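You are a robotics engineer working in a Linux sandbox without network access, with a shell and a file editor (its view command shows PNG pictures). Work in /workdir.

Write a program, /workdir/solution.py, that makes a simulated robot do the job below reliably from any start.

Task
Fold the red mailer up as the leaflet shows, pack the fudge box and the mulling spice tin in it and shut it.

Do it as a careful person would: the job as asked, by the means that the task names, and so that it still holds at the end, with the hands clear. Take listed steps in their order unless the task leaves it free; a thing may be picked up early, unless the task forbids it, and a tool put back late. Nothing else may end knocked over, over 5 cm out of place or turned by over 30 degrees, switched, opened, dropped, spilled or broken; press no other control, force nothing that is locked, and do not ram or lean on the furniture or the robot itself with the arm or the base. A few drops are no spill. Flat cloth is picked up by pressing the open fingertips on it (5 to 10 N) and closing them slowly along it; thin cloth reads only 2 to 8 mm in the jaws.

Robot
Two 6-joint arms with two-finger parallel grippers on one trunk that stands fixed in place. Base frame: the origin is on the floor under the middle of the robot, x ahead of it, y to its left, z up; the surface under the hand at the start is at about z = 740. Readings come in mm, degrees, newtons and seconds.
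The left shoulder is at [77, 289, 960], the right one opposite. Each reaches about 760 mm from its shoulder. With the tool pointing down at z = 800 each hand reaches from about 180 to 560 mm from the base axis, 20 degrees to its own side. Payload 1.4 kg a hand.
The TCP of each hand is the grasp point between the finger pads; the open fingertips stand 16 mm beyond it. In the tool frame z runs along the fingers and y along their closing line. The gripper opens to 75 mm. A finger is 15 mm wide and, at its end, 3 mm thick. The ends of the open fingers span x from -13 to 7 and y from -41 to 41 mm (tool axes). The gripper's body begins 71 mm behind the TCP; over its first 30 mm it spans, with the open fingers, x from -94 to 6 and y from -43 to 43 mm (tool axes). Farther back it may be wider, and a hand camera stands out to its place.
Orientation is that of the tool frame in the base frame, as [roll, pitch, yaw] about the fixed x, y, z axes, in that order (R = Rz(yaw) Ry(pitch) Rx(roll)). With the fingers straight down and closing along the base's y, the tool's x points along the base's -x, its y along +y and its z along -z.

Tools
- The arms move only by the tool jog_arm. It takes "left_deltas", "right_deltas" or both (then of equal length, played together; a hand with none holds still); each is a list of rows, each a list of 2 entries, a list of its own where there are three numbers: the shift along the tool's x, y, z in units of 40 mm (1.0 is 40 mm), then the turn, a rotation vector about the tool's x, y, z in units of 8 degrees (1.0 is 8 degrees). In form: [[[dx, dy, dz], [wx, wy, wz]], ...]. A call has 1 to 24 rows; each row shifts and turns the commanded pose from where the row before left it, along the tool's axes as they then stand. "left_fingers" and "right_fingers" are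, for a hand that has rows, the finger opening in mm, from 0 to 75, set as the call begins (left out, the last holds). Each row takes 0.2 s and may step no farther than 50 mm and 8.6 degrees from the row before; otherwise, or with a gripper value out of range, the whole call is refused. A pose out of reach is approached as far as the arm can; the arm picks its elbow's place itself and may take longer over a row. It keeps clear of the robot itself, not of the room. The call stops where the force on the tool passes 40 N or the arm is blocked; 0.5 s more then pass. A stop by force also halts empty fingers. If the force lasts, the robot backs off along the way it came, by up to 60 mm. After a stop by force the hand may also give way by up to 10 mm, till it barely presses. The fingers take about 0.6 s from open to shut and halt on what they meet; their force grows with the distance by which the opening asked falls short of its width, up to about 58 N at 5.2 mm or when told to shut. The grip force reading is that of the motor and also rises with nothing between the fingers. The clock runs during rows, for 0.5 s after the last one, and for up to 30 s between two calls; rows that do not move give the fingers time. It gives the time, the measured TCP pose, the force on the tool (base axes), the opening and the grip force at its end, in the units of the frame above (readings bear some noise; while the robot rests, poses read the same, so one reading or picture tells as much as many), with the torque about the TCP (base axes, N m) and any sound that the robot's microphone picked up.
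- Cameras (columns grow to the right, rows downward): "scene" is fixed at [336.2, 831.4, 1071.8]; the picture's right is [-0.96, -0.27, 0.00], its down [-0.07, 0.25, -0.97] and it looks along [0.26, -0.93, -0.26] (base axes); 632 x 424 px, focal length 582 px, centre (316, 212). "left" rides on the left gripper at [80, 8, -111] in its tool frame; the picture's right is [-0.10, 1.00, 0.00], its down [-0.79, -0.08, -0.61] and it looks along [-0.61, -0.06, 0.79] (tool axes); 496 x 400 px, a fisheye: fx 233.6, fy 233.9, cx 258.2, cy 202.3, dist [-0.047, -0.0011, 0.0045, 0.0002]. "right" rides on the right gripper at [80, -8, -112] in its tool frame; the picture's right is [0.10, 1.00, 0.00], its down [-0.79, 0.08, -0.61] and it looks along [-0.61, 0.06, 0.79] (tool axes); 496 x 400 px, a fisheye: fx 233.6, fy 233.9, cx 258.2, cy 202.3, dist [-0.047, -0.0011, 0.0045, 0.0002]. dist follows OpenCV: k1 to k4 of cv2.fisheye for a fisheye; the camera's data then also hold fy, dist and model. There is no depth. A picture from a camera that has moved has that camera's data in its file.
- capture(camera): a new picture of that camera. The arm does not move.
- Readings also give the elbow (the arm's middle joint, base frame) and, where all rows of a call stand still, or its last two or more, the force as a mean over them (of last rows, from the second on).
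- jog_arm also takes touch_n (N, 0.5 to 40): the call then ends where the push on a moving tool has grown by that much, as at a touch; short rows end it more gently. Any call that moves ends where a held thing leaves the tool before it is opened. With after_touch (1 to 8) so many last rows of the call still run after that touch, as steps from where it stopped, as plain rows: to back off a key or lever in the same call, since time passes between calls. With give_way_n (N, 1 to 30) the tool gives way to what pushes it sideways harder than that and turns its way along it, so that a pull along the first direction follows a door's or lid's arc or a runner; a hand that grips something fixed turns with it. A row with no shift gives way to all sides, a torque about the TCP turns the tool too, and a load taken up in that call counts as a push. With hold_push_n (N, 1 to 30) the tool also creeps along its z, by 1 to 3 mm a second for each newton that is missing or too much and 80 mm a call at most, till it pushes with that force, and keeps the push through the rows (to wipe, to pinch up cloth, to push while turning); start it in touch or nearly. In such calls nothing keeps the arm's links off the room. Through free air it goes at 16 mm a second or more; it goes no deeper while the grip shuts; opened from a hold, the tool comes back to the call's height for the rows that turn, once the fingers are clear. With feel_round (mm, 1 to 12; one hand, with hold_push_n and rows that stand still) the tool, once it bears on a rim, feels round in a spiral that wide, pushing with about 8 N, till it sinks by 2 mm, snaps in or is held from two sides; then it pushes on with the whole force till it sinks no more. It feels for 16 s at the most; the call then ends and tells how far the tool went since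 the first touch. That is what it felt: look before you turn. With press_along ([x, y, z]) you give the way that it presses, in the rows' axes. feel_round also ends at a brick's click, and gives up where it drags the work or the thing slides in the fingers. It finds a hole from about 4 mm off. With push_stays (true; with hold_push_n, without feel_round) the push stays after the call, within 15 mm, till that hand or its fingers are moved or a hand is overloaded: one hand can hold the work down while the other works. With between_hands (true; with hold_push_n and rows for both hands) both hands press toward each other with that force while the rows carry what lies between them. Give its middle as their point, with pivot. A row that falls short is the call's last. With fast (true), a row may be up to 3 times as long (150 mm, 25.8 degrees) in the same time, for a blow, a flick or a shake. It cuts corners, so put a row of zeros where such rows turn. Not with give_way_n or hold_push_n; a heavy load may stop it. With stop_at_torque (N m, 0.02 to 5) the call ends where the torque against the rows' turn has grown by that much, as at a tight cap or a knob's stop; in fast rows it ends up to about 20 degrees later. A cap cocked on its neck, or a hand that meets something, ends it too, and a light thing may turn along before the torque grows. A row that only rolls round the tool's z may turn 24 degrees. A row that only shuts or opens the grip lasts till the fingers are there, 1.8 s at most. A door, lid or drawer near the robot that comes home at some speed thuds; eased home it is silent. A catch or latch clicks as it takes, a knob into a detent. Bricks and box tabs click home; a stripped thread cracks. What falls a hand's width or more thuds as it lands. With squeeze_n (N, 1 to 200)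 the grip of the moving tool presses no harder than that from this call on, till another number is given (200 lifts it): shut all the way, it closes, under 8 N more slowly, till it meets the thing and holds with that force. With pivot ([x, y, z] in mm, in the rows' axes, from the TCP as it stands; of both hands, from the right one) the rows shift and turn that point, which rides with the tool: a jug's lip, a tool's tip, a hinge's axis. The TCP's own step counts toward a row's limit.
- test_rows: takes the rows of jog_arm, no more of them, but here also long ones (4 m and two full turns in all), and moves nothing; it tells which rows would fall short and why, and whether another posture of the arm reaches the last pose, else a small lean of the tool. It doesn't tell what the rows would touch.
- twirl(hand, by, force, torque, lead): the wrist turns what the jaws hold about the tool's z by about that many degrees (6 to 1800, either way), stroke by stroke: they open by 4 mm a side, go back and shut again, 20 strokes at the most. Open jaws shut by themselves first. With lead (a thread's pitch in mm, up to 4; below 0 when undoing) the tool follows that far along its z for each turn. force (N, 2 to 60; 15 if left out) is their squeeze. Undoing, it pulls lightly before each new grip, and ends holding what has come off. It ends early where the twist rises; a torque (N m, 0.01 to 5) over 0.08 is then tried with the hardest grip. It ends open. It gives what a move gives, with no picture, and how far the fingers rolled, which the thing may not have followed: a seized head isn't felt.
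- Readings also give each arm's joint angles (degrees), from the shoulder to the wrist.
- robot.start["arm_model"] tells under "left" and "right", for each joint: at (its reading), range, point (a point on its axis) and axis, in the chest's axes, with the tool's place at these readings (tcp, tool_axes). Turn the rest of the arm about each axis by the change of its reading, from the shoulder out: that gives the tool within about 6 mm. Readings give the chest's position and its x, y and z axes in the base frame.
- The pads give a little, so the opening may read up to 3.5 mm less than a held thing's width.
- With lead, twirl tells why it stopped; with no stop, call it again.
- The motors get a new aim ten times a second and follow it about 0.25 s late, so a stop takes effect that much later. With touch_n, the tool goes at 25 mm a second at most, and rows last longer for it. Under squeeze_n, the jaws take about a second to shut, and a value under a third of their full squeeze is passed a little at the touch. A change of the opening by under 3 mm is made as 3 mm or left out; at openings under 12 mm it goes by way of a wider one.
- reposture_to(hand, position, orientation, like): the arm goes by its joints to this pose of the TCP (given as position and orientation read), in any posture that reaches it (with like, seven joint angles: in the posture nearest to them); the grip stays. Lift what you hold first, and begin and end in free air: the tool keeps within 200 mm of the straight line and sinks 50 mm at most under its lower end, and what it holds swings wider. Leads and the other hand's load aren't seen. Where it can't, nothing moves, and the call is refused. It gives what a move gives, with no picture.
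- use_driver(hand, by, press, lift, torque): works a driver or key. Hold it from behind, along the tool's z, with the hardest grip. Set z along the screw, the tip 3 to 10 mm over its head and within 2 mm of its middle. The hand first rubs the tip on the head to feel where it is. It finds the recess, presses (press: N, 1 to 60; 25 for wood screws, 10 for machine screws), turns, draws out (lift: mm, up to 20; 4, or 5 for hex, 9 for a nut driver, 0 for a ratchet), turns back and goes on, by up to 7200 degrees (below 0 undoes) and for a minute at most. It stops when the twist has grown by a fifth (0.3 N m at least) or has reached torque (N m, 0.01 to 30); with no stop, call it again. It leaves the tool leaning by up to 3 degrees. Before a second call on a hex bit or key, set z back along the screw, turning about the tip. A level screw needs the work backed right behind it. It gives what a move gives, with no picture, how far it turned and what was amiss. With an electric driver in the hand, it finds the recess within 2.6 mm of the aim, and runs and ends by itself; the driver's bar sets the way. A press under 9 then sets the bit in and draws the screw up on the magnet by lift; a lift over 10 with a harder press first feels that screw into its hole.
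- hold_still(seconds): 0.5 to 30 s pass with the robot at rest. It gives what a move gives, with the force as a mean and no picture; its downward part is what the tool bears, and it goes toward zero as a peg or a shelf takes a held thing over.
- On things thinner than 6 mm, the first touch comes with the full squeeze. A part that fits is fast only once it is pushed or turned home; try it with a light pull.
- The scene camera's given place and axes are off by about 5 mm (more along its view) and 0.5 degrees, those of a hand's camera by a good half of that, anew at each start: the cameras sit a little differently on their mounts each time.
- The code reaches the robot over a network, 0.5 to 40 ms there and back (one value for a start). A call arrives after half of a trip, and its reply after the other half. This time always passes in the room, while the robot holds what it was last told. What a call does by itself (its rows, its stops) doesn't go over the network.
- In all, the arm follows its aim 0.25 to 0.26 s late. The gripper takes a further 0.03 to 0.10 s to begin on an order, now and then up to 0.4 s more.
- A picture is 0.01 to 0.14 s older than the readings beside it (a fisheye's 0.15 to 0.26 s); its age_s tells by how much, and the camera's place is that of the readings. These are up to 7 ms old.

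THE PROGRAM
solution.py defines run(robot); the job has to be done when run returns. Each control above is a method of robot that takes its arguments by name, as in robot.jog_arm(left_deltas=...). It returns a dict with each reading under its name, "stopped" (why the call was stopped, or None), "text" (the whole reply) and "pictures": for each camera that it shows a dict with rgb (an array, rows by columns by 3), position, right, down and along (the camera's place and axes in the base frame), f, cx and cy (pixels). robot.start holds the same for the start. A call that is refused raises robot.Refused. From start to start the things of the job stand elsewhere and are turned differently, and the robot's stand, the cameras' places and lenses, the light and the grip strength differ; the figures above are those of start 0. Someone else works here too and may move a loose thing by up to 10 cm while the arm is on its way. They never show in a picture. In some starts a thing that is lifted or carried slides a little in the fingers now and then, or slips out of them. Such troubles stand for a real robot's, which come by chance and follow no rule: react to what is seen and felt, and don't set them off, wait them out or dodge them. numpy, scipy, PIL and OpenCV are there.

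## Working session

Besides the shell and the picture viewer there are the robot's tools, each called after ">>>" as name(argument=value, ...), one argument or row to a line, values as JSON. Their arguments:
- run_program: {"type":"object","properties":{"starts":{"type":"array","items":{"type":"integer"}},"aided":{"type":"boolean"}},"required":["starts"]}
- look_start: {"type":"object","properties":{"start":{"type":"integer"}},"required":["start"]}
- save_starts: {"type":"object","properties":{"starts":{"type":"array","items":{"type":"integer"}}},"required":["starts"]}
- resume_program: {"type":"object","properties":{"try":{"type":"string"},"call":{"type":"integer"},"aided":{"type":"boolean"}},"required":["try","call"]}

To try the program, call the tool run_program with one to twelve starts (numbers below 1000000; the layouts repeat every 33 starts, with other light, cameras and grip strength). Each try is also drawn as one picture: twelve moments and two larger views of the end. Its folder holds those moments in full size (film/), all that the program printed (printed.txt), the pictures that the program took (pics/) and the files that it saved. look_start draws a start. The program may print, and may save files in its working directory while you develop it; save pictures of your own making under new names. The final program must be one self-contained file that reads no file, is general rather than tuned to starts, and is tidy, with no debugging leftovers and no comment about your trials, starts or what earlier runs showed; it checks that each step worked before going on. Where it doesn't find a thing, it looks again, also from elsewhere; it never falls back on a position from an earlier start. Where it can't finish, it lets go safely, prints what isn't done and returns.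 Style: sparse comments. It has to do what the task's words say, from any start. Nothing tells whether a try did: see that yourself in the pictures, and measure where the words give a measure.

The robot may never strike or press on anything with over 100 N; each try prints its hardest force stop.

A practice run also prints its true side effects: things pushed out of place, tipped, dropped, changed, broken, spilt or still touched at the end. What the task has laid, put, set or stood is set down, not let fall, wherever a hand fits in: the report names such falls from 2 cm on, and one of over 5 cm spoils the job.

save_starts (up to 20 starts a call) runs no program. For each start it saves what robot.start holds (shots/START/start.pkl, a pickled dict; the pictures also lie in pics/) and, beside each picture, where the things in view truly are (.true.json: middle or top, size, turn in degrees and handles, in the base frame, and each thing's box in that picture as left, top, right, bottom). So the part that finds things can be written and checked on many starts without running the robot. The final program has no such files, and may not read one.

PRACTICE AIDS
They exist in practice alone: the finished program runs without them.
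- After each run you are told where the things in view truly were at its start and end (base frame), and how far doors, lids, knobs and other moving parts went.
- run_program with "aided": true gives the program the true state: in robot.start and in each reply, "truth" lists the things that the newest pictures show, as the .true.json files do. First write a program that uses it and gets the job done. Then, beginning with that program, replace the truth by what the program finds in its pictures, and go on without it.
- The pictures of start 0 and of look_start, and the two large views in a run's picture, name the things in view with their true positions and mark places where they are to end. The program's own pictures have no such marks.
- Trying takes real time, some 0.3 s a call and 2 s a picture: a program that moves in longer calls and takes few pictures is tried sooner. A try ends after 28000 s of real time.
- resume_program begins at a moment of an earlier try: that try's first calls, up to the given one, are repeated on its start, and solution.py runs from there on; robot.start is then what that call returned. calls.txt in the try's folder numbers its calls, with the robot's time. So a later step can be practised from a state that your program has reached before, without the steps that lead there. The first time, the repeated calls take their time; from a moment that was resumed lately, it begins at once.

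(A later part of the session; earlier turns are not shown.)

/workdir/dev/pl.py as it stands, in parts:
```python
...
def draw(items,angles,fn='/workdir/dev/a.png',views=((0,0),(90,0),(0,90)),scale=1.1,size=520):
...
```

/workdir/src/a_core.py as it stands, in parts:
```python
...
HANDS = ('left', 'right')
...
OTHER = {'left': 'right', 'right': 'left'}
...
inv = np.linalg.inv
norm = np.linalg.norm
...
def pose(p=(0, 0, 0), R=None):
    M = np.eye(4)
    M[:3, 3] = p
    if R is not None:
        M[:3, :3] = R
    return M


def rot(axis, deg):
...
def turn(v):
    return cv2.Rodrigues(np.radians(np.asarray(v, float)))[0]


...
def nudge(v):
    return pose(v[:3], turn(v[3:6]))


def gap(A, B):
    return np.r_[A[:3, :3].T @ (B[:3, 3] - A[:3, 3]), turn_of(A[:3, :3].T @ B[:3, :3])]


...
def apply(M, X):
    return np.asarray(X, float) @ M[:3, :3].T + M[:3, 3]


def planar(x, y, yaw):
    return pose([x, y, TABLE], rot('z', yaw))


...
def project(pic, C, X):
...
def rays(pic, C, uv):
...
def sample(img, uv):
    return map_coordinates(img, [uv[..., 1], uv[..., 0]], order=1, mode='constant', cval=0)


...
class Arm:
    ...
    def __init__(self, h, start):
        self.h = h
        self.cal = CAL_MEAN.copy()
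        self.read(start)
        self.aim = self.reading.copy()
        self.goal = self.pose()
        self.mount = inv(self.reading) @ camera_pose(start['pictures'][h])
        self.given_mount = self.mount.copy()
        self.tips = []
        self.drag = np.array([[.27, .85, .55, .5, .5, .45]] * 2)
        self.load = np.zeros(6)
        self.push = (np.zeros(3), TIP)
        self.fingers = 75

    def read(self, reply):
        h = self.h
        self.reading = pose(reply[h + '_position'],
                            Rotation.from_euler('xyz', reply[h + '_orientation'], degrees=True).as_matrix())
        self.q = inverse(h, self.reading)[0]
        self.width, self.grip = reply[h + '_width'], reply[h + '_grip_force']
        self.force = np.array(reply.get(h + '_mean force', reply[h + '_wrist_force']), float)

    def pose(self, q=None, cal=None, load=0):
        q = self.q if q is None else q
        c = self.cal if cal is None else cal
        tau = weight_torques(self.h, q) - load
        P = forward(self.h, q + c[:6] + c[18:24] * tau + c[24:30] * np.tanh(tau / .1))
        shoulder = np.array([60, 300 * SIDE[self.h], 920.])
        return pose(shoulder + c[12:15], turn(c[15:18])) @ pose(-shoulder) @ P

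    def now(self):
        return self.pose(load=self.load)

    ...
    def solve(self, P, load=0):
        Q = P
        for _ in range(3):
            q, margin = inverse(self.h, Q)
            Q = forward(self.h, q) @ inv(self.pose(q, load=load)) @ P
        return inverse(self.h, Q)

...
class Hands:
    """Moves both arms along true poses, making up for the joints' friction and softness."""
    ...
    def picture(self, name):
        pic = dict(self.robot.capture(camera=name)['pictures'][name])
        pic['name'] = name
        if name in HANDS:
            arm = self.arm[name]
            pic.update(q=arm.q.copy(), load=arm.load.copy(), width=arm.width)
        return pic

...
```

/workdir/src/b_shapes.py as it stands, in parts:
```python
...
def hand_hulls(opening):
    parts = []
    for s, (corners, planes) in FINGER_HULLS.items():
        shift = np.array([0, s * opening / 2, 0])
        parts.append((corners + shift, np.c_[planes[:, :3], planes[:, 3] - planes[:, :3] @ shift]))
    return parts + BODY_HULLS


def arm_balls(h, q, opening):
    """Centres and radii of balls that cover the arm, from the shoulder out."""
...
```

View /workdir/dev/a.png

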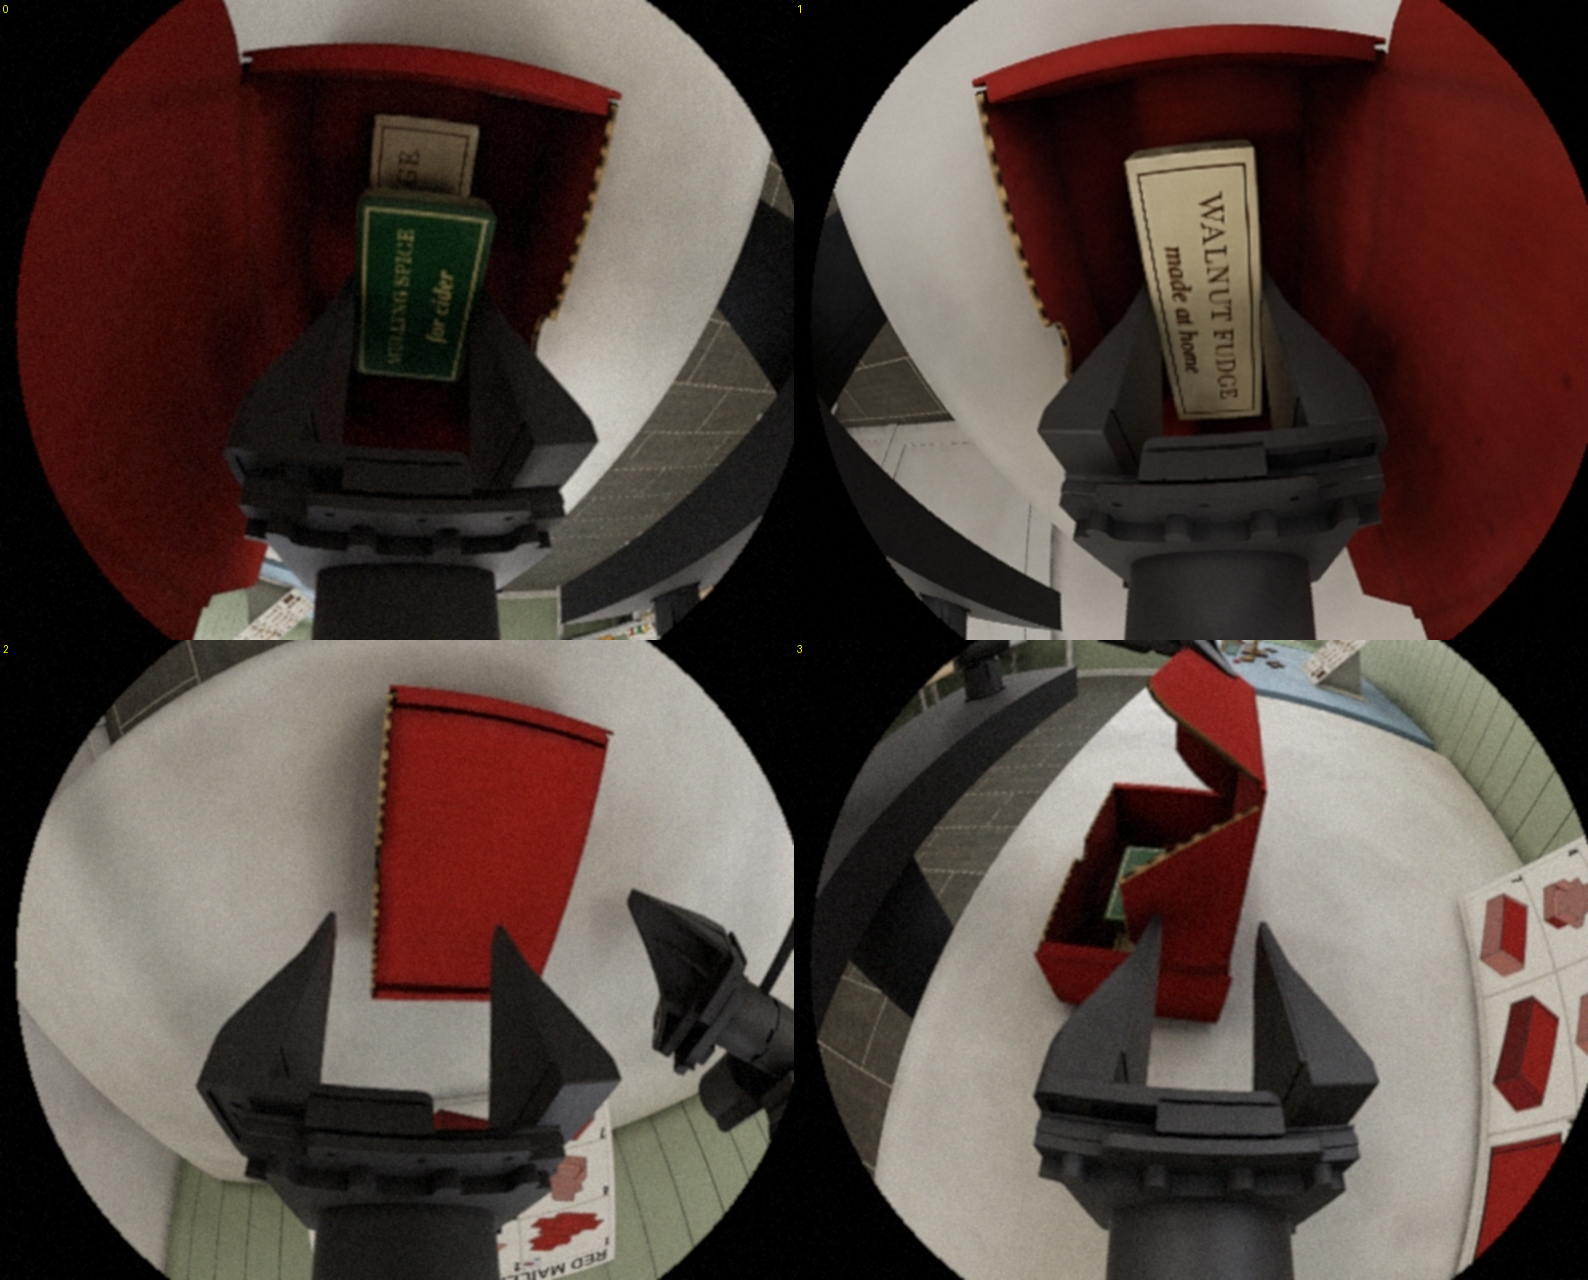

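```bash
cd /workdir
cp src/f_skills.py dev/old_f_skills.py; cp src/a_core.py dev/old_a_core.py; cp src/c_mailer.py dev/old_c_mailer.py; cp dev/dv.py dev/old_dv.py
cat > src/c_mailer.py <<'E'


# ---------------------------------------------------------------- the mailer
# Its frame: x to the right, y toward the lid, z up from the table. Outlines are those of the flat blank.

OUT = {'left': -1, 'right': 1}


def both_sides(half):
    return half + [(-x, y) for x, y in half[::-1]]


PANELS = {  # parent, a point on the crease, the way out from it, outline
    'base': (None, (0, 0), (0, 0), both_sides([(93.3, -56.5), (93.3, 56.5)])),
    'front wall': ('base', (0, -56.5), (0, -1),
                   both_sides([(0, -109), (8, -112), (11, -120), (90, -120), (90, -56.5)])),
    'back wall': ('base', (0, 56.5), (0, 1), both_sides([(90, 56.5), (90, 119.4)])),
    'lid': ('back wall', (0, 119.4), (0, 1), both_sides([(82, 119.4), (82, 229)])),
    'tuck flap': ('lid', (0, 229), (0, 1), both_sides([(77, 229), (77, 266), (72, 279), (59, 284)]))}
EAR = [(90, 61), (141, 61), (141, 103.5), (116, 116.5), (90, 116.5)]
for _side, _s in OUT.items():
    for _name, _parent, _x, _outline in (
            ('front ear', 'front wall', 90, [(x, -y) for x, y in EAR[::-1]]),
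            ('back ear', 'back wall', 90, EAR),
            ('outer wall', 'base', 93.3, [(93.3, -58), (156.3, -58), (156.3, 58), (93.3, 58)]),
            ('wall top', _side + ' outer wall', 156.3, [(156.3, -53), (163.1, -52.5), (163.1, 52.5), (156.3, 53)]),
            ('inner wall', _side + ' wall top', 163.1, [(163.1, -52.5), (223.5, -51), (223.5, 51), (163.1, 52.5)]),
            ('lid wing', 'lid', 82, [(82, 122), (100, 127), (120, 146), (134, 170), (134, 203), (82, 221)])):
        PANELS[_side + ' ' + _name] = (_parent, (_s * _x, 0), (_s, 0), [(_s * x, y) for x, y in _outline[::_s]])
NAMES = list(PANELS)
CREASES = NAMES[1:]


def hangs_on(name, crease):
    return name == crease or (name != 'base' and hangs_on(PANELS[name][0], crease))


def panel_map():
    grid = np.full((900, 1000), -1, np.int16)
    for k, name in enumerate(NAMES):
        cv2.fillPoly(grid, [np.round((np.array(PANELS[name][3]) + [250, 140]) * 32).astype(np.int32)], k, shift=4)
    return grid


def panel_at(flat):
    cell = np.clip(np.round((flat[..., :2] + [250, 140]) * 2), 0, [999, 899]).astype(int)
    return PANEL_MAP[cell[..., 1], cell[..., 0]]


def rim(outline, spacing, inset=0):
    """Rows of x, y, the way out, and the number of the outline's side."""
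    corners, rows = np.array(outline, float), []
    for k, (a, b) in enumerate(zip(corners, np.roll(corners, -1, 0))):
        length = norm(b - a)
        if length > 2 * inset + 1:
            d = (b - a) / length
            out = np.array([d[1], -d[0]]) * np.sign(cv2.contourArea(corners.astype(np.float32), True))
            rows += [[*(a + d * t), *out, k] for t in np.linspace(inset, length - inset, int(length / spacing) + 1)]
    return np.array(rows)


def dots(outline, spacing=7):
    corners = np.array(outline, np.float32)
    lo, hi = corners.min(0), corners.max(0)
    inside = [(x, y) for x in np.arange(lo[0], hi[0], spacing) for y in np.arange(lo[1], hi[1], spacing)
              if cv2.pointPolygonTest(corners, (float(x), float(y)), True) > 2]
    flat = np.r_[rim(outline, 4)[:, :2], np.reshape(inside, (-1, 2))]
    return np.c_[flat, np.full(len(flat), 1.5)]


PANEL_MAP = panel_map()
DOTS = {name: dots(panel[3]) for name, panel in PANELS.items()}
RIM = np.vstack([np.c_[r, np.full(len(r), k)] for k, r in enumerate(rim(p[3], 5, 3) for p in PANELS.values())])
CUT = panel_at(RIM[:, :2] + 1.2 * RIM[:, 2:4]) < 0
HANGS = np.array([[hangs_on(name, crease) for crease in CREASES] for name in NAMES])
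PIVOTS = np.array([[*p[1], 1.5] for p in PANELS.values()])
AXES = np.array([[p[2][1], -p[2][0], 0.] for p in PANELS.values()])


def frames(angles):
    """Where each panel of the flat blank is when the creases stand at these angles."""
    F = {'base': np.eye(4)}
    for name, at, axis in zip(CREASES, PIVOTS[1:], AXES[1:]):
        R = turn(axis * angles.get(name, 0))
        F[name] = F[PANELS[name][0]] @ pose(at - R @ at, R)
    return F


def card_dots(angles, without=()):
    return np.vstack([apply(M, DOTS[name]) for name, M in frames(angles).items() if name not in without])


def first_hit(F, eye, points):
    """How far along the rays to the points the first panel lies, in shares of their lengths."""
    nearest = np.full(len(points), np.inf)
    for k, M in enumerate(F):
        start, way = (eye - M[:3, 3]) @ M[:3, :3], (points - eye) @ M[:3, :3]
        for z in (.2, 2.8):
            t = (z - start[2]) / (way[:, 2] + 1e-9)
            hit = (t > 0) & (panel_at(start + way * t[:, None]) == k)
            nearest[hit] = np.minimum(nearest[hit], t[hit])
    return nearest
E
cat > src/d_sight.py <<'E'


# ---------------------------------------------------------------- sight

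class View:
    """A hand's picture with the light's colour cast taken out and the robot's own parts masked."""

    def __init__(self, hands, h):
        self.arm = arm = hands.arm[h]
        self.pic = pic = hands.picture(h)
        self.q, self.load = arm.q.copy(), arm.load.copy()
        rgb = pic['rgb'].astype(np.float32)
        if arm.white is None:
            low = rgb.min(2)
            white = np.median(rgb[low > np.percentile(low, 70)], 0)
            arm.white = white / white.mean()
        r, g, b = cv2.split(cv2.GaussianBlur(rgb / arm.white, (0, 0), .6))
        self.blue, self.warm, self.tan = b, (r - b) / (r + b + 15), (g - b) / (r + 25)
        self.rgb = r, g, b
        self.free = self.clear_of_robot(hands.arm[OTHER[h]])
        self.card = (self.warm > .33) & (r > 1.15 * g)
        self.light = (self.warm < .15) & (b > .45 * np.percentile(b, 95))

    def camera(self, cal=None):
        return self.arm.camera(self.q, cal, self.load)

    def clear_of_robot(self, mate):
        pic, arm = self.pic, self.arm
        rows, columns = self.blue.shape
        grid = np.stack(np.meshgrid(np.arange(1.5, columns, 4), np.arange(1.5, rows, 4)), -1)
        C = self.camera()
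        balls = arm_balls(mate.h, mate.q, mate.width)
        way = apply(mate.now() @ inv(mate.reading), balls[:, :3]) - C[:3, 3]
        far = norm(way, axis=1)
        v = rays(pic, C, grid)
        hidden = (v @ way.T > np.sqrt(np.maximum(far ** 2 - (balls[:, 3] + 3) ** 2, 0))).any(2) | (v @ C[:3, 2] < .52)
        hidden = cv2.resize(hidden.astype(np.uint8), (columns, rows), interpolation=cv2.INTER_NEAREST)
        for corners, _ in hand_hulls(arm.width)[:5]:
            a, b = np.triu_indices(len(corners))
            pixels = project(pic, arm.mount, (corners[a] + corners[b]) / 2)
            cv2.fillConvexPoly(hidden, cv2.convexHull(np.round(pixels).astype(np.int32)), 1)
        return 1 - cv2.dilate(hidden, np.ones((7, 7), np.uint8))


def card_edges(F, eye, use):
    """Points of the outline against the background and of cut edges that face the eye."""
    rows = np.nonzero(use[RIM[:, 5].astype(int)])[0]
    M = F[RIM[rows, 5].astype(int)]
    mid = M[:, :3, 3] + M[:, :3, 0] * RIM[rows, :1] + M[:, :3, 1] * RIM[rows, 1:2] + 1.5 * M[:, :3, 2]
    out, face = M[:, :3, 0] * RIM[rows, 2:3] + M[:, :3, 1] * RIM[rows, 3:4], M[:, :3, 2]
    along, ray = np.cross(face, out), mid - eye
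    across = np.cross(along, ray)
    across *= np.sign((across * out).sum(1, keepdims=True) + 1e-9) / (norm(across, axis=1, keepdims=True) + 1e-9)
    X = mid + 1.5 * face * np.sign((across * face).sum(1, keepdims=True))
    broad = norm(np.cross(along, ray), axis=1) > .3 * norm(ray, axis=1)
    outline = broad & np.isinf(first_hit(F, eye, np.r_[X + .9 * across, X + 4 * across])).reshape(2, -1).all(0)
    cut = broad & CUT[rows] & ((out * ray).sum(1) < -.4 * norm(ray, axis=1))
    cut[cut] = first_hit(F, eye, mid[cut] + 1.5 * out[cut]) > .99
    both = lambda a, b: np.r_[a[outline], b[cut]]
    return both(X, mid), both(along, along), both(across, across), both(rows, rows), both(~outline, cut)


def find_edges(view, C, F, use, reach):
    """Each visible edge point with its pixel offset, whether it was found, and whether the picture denies it."""
    X, along, across, rows, cut = card_edges(F, C[:3, 3], use)
    u = project(view.pic, C, X)
    keep = sample(view.free, u) > .5
    X, along, across, rows, cut, u = (a[keep] for a in (X, along, across, rows, cut, u))
    t = project(view.pic, C, X + along) - u
    n = np.c_[t[:, 1], -t[:, 0]] / (norm(t, axis=1, keepdims=True) + 1e-9)
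    n *= np.sign(((project(view.pic, C, X + across) - u) * n).sum(1, keepdims=True))
    s = np.arange(-reach - 3.5, reach + 3.6, .5)
    line = u[:, None] + n[:, None] * s[:, None]
    blue, warm, tan = (np.mean([sample(image, line + k * t[:, None]) for k in ks], 0) for image, ks in (
        (view.blue, (-1.5, 0, 1.5)), (view.warm, (-1.5, 0, 1.5)), (view.tan, (-3, -1.5, 0, 1.5, 3))))
    inner, before, at, after, outer = slice(0, -14), slice(6, -8), slice(7, -7), slice(8, -6), slice(14, None)
    level = (blue[:, inner] + blue[:, outer]) / 2
    step = ((warm[:, inner] > .25) & (warm[:, outer] < .16) & (blue[:, outer] > 1.6 * blue[:, inner] + 12)
            & (blue[:, at] <= level) & (blue[:, after] > level))
    step_at = .5 * (level - blue[:, at]) / np.maximum(blue[:, after] - blue[:, at], 1e-3)
    ridge = ((tan[:, at] - np.maximum(tan[:, inner], tan[:, outer]) > .035) & (warm[:, at] > .15)
             & (tan[:, at] >= tan[:, before]) & (tan[:, at] > tan[:, after]))
    ridge_at = .25 * (tan[:, after] - tan[:, before]) / np.maximum(2 * tan[:, at] - tan[:, after] - tan[:, before], 1e-6)
    seen = np.where(cut[:, None], ridge, step) & (sample(view.free, line[:, at]) > .5)
    offsets = s[at] + np.where(cut[:, None], ridge_at, step_at)
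    i, j = np.arange(len(u)), np.where(seen, np.abs(offsets), 1e9).argmin(1)
    found, middle = seen[i, j], len(s) // 2
    on = lambda mask, k: sample(mask, line[:, middle + k]) > .5
    denied = ~found & np.where(cut, on(view.card, 0) | on(view.light, 0), on(view.card, 6) | on(view.light, -6))
    slope = np.column_stack([((project(view.pic, C, X + .1 * e) - u) * n).sum(1) * 10 for e in np.eye(3)])
    return dict(X=X, slope=slope, rows=rows, cut=cut, offset=offsets[i, j], found=found, denied=denied, u=u, n=n)


def edge_score(e):
    weight = np.where(e['cut'], .7, 1)
    return (weight * (e['found'] / (1 + (e['offset'] / 3) ** 2) - .7 * e['denied'])).sum()


def panel_frames(angles):
    return np.array(list(frames(dict(zip(CREASES, angles))).values()))


def fit_edges(view, guess, start, spread, use, reaches):
    """Fits the camera's pose in the mailer's frame and the creases' angles; gives them with their information."""
    (C0, angles0), (C, angles) = guess, start
    prior = inv(spread)
    for reach in reaches:
        F = panel_frames(angles)
        e = find_edges(view, C, F, use, reach)
        X, g, rows, offset, cut = (e[k][e['found']] for k in ('X', 'slope', 'rows', 'offset', 'cut'))
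        pivots = np.einsum('kij,kj->ki', F[1:, :3, :3], PIVOTS[1:]) + F[1:, :3, 3]
        axes = np.einsum('kij,kj->ki', F[1:, :3, :3], AXES[1:])
        swing = np.einsum('nkj,nj->nk', np.cross(axes, X[:, None] - pivots), g) * HANGS[RIM[rows, 5].astype(int)]
        J = np.c_[-g @ C[:3, :3], np.radians(np.c_[np.cross(g, X - C[:3, 3]) @ C[:3, :3], swing])]
        _, side, count = np.unique(RIM[rows, 4] + 20 * RIM[rows, 5], return_inverse=True, return_counts=True)
        variance = (.3 + .3 * cut + .2 * (g * g).sum(1)) * (1 + count[side] / 3)
        off, d = np.r_[gap(C0, C), angles - angles0], np.zeros(len(prior))
        for scale in (.6, .4, .3, .3):
            w = 1 / variance / (1 + ((offset - J @ d) / max(1, scale * reach)) ** 2) ** 2
            information = (J.T * w) @ J
            d = np.linalg.solve(prior + information, (J.T * w) @ offset - prior @ off)
        pull = (J.T * w) @ (offset - J @ d)
        C, angles = C @ nudge(d[:6]), angles + d[6:]
    return C, angles, information, pull


def sweep(view, C, F, use, shift, spin):
    """Searches for the slide and turn on the table that lays the model over the red in the picture."""
    X, _, across, _, cut = card_edges(F, C[:3, 3], use)
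    X, across = X[~cut][::2], across[~cut][::2]
    body = np.vstack([apply(M, DOTS[name][::40]) for M, name, wanted in zip(F, NAMES, use) if wanted])
    points = np.r_[X + 6 * across, X - 6 * across, body]
    signs = np.r_[-np.ones(len(X)), np.ones(len(X) + len(body))]
    image = np.pad((view.card.astype(np.float32) - view.light) * view.free, 1)
    random = np.random.default_rng(0)
    size = np.array([shift, shift, spin])
    trials = np.r_[np.zeros((1, 3)), random.uniform(-1, 1, (int(np.clip(shift ** 2 * spin / 300, 300, 9000)), 3)) * size]
    for jitter in (.12, .06, .03, .015, 0):
        c, s = np.cos(np.radians(trials[:, 2:])), np.sin(np.radians(trials[:, 2:]))
        moved = np.stack([c * points[:, 0] - s * points[:, 1] + trials[:, :1], s * points[:, 0] + c * points[:, 1]
                          + trials[:, 1:2], 0 * c + points[:, 2]], -1)
        u = np.clip(np.round(project(view.pic, C, moved)) + 1, 0, np.array(image.shape[::-1]) - 1).astype(int)
        scores = image[u[..., 1], u[..., 0]] @ signs / len(signs) - .01 * ((trials / size) ** 2).sum(1)
        best = trials[np.argsort(-scores)[:25]]
        trials = np.r_[best, np.repeat(best, 12, 0) + random.normal(size=(300, 3)) * jitter * np.clip(size, 15, [130, 130, 70])]
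    return pose([*best[0, :2], 0], rot('z', best[0, 2])), scores.max()
E
cat > dev/t20.py <<'E'
import glob,pickle,json,sys,time
for f in sorted(glob.glob('/workdir/src/[a-d]_*.py')): exec(open(f).read())
exec(open('/workdir/dev/draw.py').read())
np.set_printoptions(precision=1, suppress=True, linewidth=220)
class R:
    def __init__(s,st): s.start=st
    def capture(s,camera): return s.start
ims=[]
for s in map(int,sys.argv[1:]):
    st=pickle.load(open(f'shots/{s}/start.pkl','rb')); H=Hands(R(st))
    T={t['name']:t for f in glob.glob(f'shots/{s}/pics/*.true.json') for t in json.load(open(f))}; m=T['red mailer']; Bt=planar(*m['centre'][:2],m['yaw'])
    o=f'{s:2d}'
    for h in HANDS:
        t0=time.time(); v=View(H,h); use=np.ones(len(NAMES),bool); A=np.zeros(16); F=panel_frames(A)
        B=planar(400,0,0); C=inv(B)@v.camera(); D,sc=sweep(v,C,F,use,230,180); C=inv(D)@C; t1=time.time()
        S=np.diag(np.r_[[20]*3,[4]*3,[.3]*16]**2)
        C,A,I,_=fit_edges(v,(C,A),(C,A),S,use,(16,12,8,5,3,2.5)); e=find_edges(v,C,panel_frames(A),use,2.5)
        o+=f" | {gap(Bt,v.camera()@inv(C))} sc {sc:.2f} f {e['found'].sum()} d {e['denied'].sum()} rms {e['offset'][e['found']].std():.2f} t {t1-t0:.1f} {time.time()-t1:.1f}"
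        ims.append(overlay(v,e))
    print(o)
tile(ims[:4],2)
E
cat > dev/draw.py <<'E'
def overlay(v,e,k=1.6):
    im=(255*(v.pic['rgb'][:,:,::-1]/255.)**.75).astype(np.uint8); im=cv2.resize(im,None,fx=k,fy=k,interpolation=cv2.INTER_CUBIC)
    for c in cv2.findContours(v.free.copy(),cv2.RETR_LIST,cv2.CHAIN_APPROX_NONE)[0]: cv2.polylines(im,[((c+.5)*k).astype(np.int32)],True,(255,120,0),1)
    for u,f,d,c in zip(e['u'],e['found'],e['denied'],e['cut']):
        cv2.circle(im,tuple(np.round(((u+.5)*k-.5)*8).astype(int).tolist()),10,((255,255,0) if c else (0,255,0)) if f else (255,0,255) if d else (128,128,128),-1,cv2.LINE_AA,3)
    return im
def tile(ims,cols,fn='/workdir/dev/a.png'):
    ims=list(ims)
    while len(ims)%cols: ims.append(0*ims[0])
    cv2.imwrite(fn,np.vstack([np.hstack(ims[i:i+cols]) for i in range(0,len(ims),cols)]))
E
sed -i 's/        self.tips = \[\]/        self.tips, self.white = [], None/' src/a_core.py
python3 dev/t20.py $(seq 0 32)
```

```text
Traceback (most recent call last):
  File "/workdir/dev/t20.py", line 11, in <module>
    T={t['name']:t for f in glob.glob(f'shots/{s}/pics/*.true.json') for t in json.load(open(f))}; m=T['red mailer']; Bt=planar(*m['centre'][:2],m['yaw'])
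       ~^^^^^^^^
TypeError: string indices must be integers, not 'str'
```

View /workdir/dev/a.png

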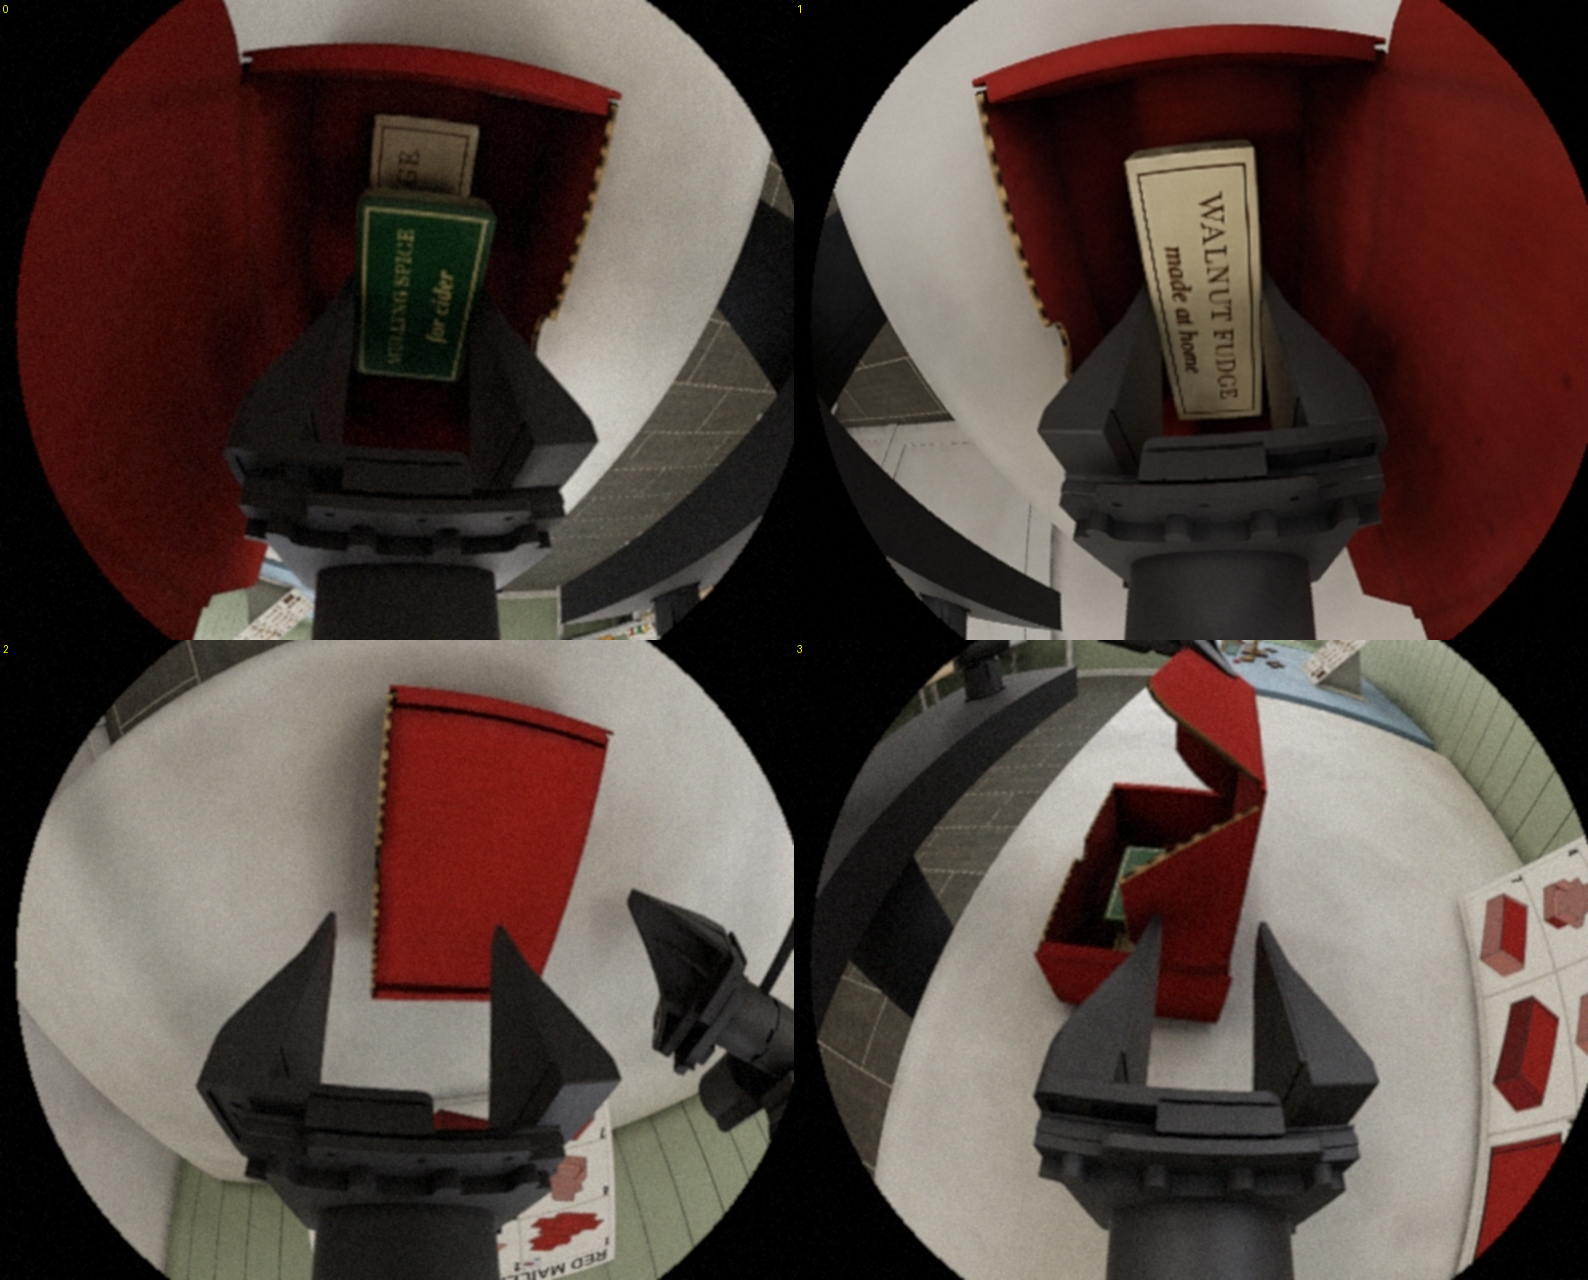

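```bash
cd /workdir; head -c 300 shots/0/pics/000_left.true.json; echo; sed -i "s/for t in json.load(open(f))}/for t in json.load(open(f))['things']}/" dev/t20.py; python3 dev/t20.py $(seq 0 32) | sed -E 's/ +/ /g'
```

```text
{"time_s": 0.0, "things": [{"name": "red mailer", "centre": [498.0, 41.0, 741.0], "size": [186.0, 113.0, 3.0], "yaw": -127.0, "tilt": 0, "foot_top_z": [740.0, 743.0], "box": [172, 163, 280, 240]}, {"name": "fudge box", "centre": [527.0, 300.0, 749.0], "size": [125.0, 42.0, 18.0], "yaw": -6.0, "tilt"
 0 | [ 4.1 15.5 4.8 1.5 -1.3 2.3] sc 0.49 f 203 d 29 rms 0.30 t 0.6 0.1 | [ 53.5 29.5 -1.9 2.5 1. 124.2] sc 0.28 f 92 d 255 rms 0.88 t 0.3 0.1
 1 | [-11.1 0.7 -6.4 0.5 2.3 -1.5] sc 0.63 f 276 d 9 rms 0.37 t 0.3 0.1 | [ 8.5 16.9 14.4 1.7 -3.6 0.5] sc 0.56 f 263 d 11 rms 0.33 t 0.3 0.1
 2 | [-2.7 0. -9.4 1.7 0.8 -1.1] sc 0.52 f 278 d 13 rms 0.22 t 0.3 0.1 | [-1.5 -3.3 0.8 -1. 0.5 1.6] sc 0.75 f 283 d 20 rms 0.37 t 0.5 0.1
 3 | [-11.9 -0.6 -19.4 0.8 2.3 0. ] sc 0.35 f 240 d 1 rms 0.26 t 0.3 0.1 | [-16.8 -13.7 5. -1.3 1.7 4.5] sc 0.65 f 272 d 37 rms 0.30 t 0.3 0.1
 4 | [ 1.3 -0.1 -6.8 1.4 -0.3 -1.1] sc 0.68 f 284 d 31 rms 0.33 t 0.3 0.1 | [ 4.4 16.3 6.4 2.9 -0.3 1.2] sc 0.39 f 150 d 1 rms 0.29 t 0.4 0.1
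 5 | [-4.4 21.8 -7.9 0.1 0.6 2.9] sc 0.53 f 226 d 8 rms 0.39 t 0.3 0.1 | [ 7. -2.5 -0.9 -0.6 -1.1 0.7] sc 0.33 f 200 d 1 rms 0.27 t 0.3 0.1
 6 | [ 13.7 -22. 3.1 -3.5 -0.9 -1.9] sc 0.40 f 229 d 1 rms 0.23 t 0.3 0.1 | [-5.1 -5.8 7.8 2. 1. 1.6] sc 0.36 f 215 d 0 rms 0.30 t 0.3 0.1
 7 | [-1.6 6.9 7.6 1.2 0.1 0.8] sc 0.53 f 271 d 27 rms 0.28 t 0.3 0.1 | [-11. 41.1 -13. 0.2 -4.8 176.6] sc 0.22 f 147 d 169 rms 0.19 t 0.4 0.1
 8 | [17.3 -4.2 10.8 2.7 -1.9 -4.7] sc 0.52 f 283 d 14 rms 0.37 t 0.3 0.1 | [ 12.4 11.5 -11.8 0.9 -1.3 -0.4] sc 0.44 f 280 d 1 rms 0.23 t 0.3 0.1
 9 | [ -0.3 -1.1 -15.5 0.2 1.7 -0.3] sc 0.38 f 292 d 12 rms 0.29 t 0.3 0.1 | [ 1.4 -0.3 -7.6 -1.4 -0.2 0.4] sc 0.38 f 235 d 2 rms 0.27 t 0.3 0.1
10 | [20.4 16.4 -8.1 4.6 -2.4 0. ] sc 0.61 f 218 d 5 rms 0.34 t 0.4 0.1 | [ 1.2 11.6 -4.4 -1.7 0.6 -2. ] sc 0.26 f 156 d 10 rms 0.25 t 0.3 0.1
11 | [ 5.3 5.7 -4.9 -1.1 -0.6 -1.7] sc 0.36 f 168 d 0 rms 0.23 t 0.3 0.1 | [ -38.9 67.2 -2.2 -0.5 2.1 -105.3] sc 0.21 f 49 d 201 rms 1.12 t 0.3 0.1
12 | [45. 58.2 1. 4.3 0.5 98.9] sc 0.32 f 101 d 218 rms 1.08 t 0.3 0.1 | [-3.3 -3.2 2.1 -0. 0.9 0.9] sc 0.75 f 284 d 1 rms 0.36 t 0.4 0.1
13 | [-1.3 -3.8 1. 4.6 0.3 -6. ] sc 0.63 f 291 d 0 rms 0.40 t 0.3 0.1 | [ 4.6 -10.4 -2.4 -3.3 0.8 2.1] sc 0.62 f 292 d 29 rms 0.37 t 0.3 0.1
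14 | [-18.5 2.4 -14.2 0.2 3.4 -2.7] sc 0.47 f 249 d 12 rms 0.36 t 0.3 0.1 | [-11.2 11.7 18. 3.2 1.6 0.9] sc 0.47 f 264 d 26 rms 0.33 t 0.3 0.1
15 | [-15.1 18. -22.7 0.9 2.8 1.1] sc 0.28 f 279 d 17 rms 0.30 t 0.3 0.1 | [ 9.4 6.7 -3.8 -0.6 -0.6 -0.6] sc 0.64 f 238 d 15 rms 0.32 t 0.3 0.1
16 | [-4.5 -3.4 7. -1.6 -0.4 0.7] sc 0.86 f 304 d 0 rms 0.38 t 0.3 0.1 | [ 4.1 1.8 -1. -1.2 -0.6 -1.7] sc 0.77 f 294 d 6 rms 0.45 t 0.3 0.1
17 | [-9.9 3.2 -5. -0. 1.3 -1. ] sc 0.72 f 294 d 1 rms 0.31 t 0.3 0.1 | [13.4 9.3 8.6 0.9 -0.6 -0.5] sc 0.70 f 273 d 45 rms 0.20 t 0.3 0.1
18 | [-13.4 -10.8 3. 2.3 0.5 1.8] sc 0.50 f 249 d 7 rms 0.22 t 0.5 0.1 | [ -69.9 50.6 15.5 0.9 -0. -114.6] sc 0.22 f 68 d 196 rms 1.21 t 0.3 0.1
19 | [ 0.8 -4.9 0.7 -0. -0.6 -0.7] sc 0.71 f 250 d 1 rms 0.32 t 0.3 0.1 | [ 19.1 -8.7 -25.8 -0.5 -2.9 1.4] sc 0.30 f 260 d 14 rms 0.27 t 0.3 0.1
20 | [-44.1 135.9 26.3 -4.7 -3. 97.4] sc 0.34 f 112 d 180 rms 1.26 t 0.3 0.1 | [-6.3 45.5 -1.4 3.5 1.2 -3.2] sc 0.34 f 213 d 6 rms 0.29 t 0.5 0.1
21 | [ 53.8 92.9 -18.1 2.8 -1.5 113.6] sc 0.35 f 99 d 281 rms 1.42 t 0.3 0.1 | [-12.8 2.8 8.2 2.3 1.8 2.1] sc 0.63 f 297 d 0 rms 0.34 t 0.3 0.1
22 | [21.3 -2.2 7.1 -0.4 -3.7 -2.4] sc 0.64 f 302 d 16 rms 0.33 t 0.3 0.1 | [ 86.4 48.1 3.4 3.7 -1.3 131.2] sc 0.34 f 95 d 243 rms 1.14 t 0.3 0.1
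23 | [ 3.1 2.7 -4.5 1. 0.8 0.5] sc 0.68 f 284 d 12 rms 0.38 t 0.5 0.1 | [-15.3 0.5 -9.9 0.2 3. 2.5] sc 0.53 f 294 d 1 rms 0.33 t 0.3 0.1
24 | [-20.7 79.6 -0.6 -0.3 0.9 91.7] sc 0.31 f 102 d 202 rms 1.37 t 0.3 0.1 | [ 8.1 24.2 0.9 0.7 -0.4 -5.4] sc 0.78 f 275 d 0 rms 0.32 t 0.3 0.1
25 | [-15.9 -8.9 -0.7 -1.5 -1.2 4.9] sc 0.70 f 293 d 19 rms 0.30 t 0.3 0.1 | [-1.6 -7.9 0.5 -0.2 1.3 3. ] sc 0.79 f 281 d 1 rms 0.34 t 0.5 0.1
26 | [-16.6 -7.5 -28.1 -0.9 3.8 -0.7] sc 0.27 f 203 d 2 rms 0.27 t 0.3 0.1 | [ 7.6 -14.9 -10.6 -3.6 -1.4 0.7] sc 0.42 f 231 d 19 rms 0.36 t 0.3 0.1
27 | [10.5 1.7 12.6 -0.7 -1.9 3.3] sc 0.53 f 226 d 0 rms 0.33 t 0.3 0.1 | [48.1 62.6 6.2 -7.8 -2.3 91.5] sc 0.20 f 103 d 199 rms 1.04 t 0.3 0.1
28 | [ 69.6 70.5 -27.5 6.3 -3.4 107.4] sc 0.31 f 122 d 227 rms 1.21 t 0.5 0.1 | [ 86.7 59.5 -6.7 0.2 0.4 131.7] sc 0.36 f 105 d 163 rms 1.04 t 0.3 0.1
29 | [ 4.5 104. -13.3 -2.5 3.7 -95.8] sc 0.30 f 86 d 260 rms 0.94 t 0.3 0.1 | [ 8.5 -13. -0.6 2.7 -0.4 -1.5] sc 0.35 f 214 d 2 rms 0.23 t 0.3 0.1
30 | [-3.5 10.3 -3.6 2. -0.1 -2.1] sc 0.66 f 229 d 30 rms 0.38 t 0.3 0.1 | [-11.2 3.2 7.1 -1.7 -2.8 2.7] sc 0.49 f 178 d 36 rms 0.27 t 0.4 0.1
31 | [ 4.9 -3.8 -4.7 1.4 -0.1 0.2] sc 0.76 f 310 d 22 rms 0.34 t 0.3 0.1 | [12.6 -4.5 14.6 -3.5 -0.6 2.7] sc 0.61 f 305 d 13 rms 0.31 t 0.3 0.1
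32 | [ 8. 25.6 8.2 -1.2 -1.5 2.3] sc 0.48 f 226 d 11 rms 0.22 t 0.3 0.1 | [ 2.6 -11.8 -13.6 0.2 -1.1 2.8] sc 0.40 f 232 d 9 rms 0.22 t 0.3 0.1
```

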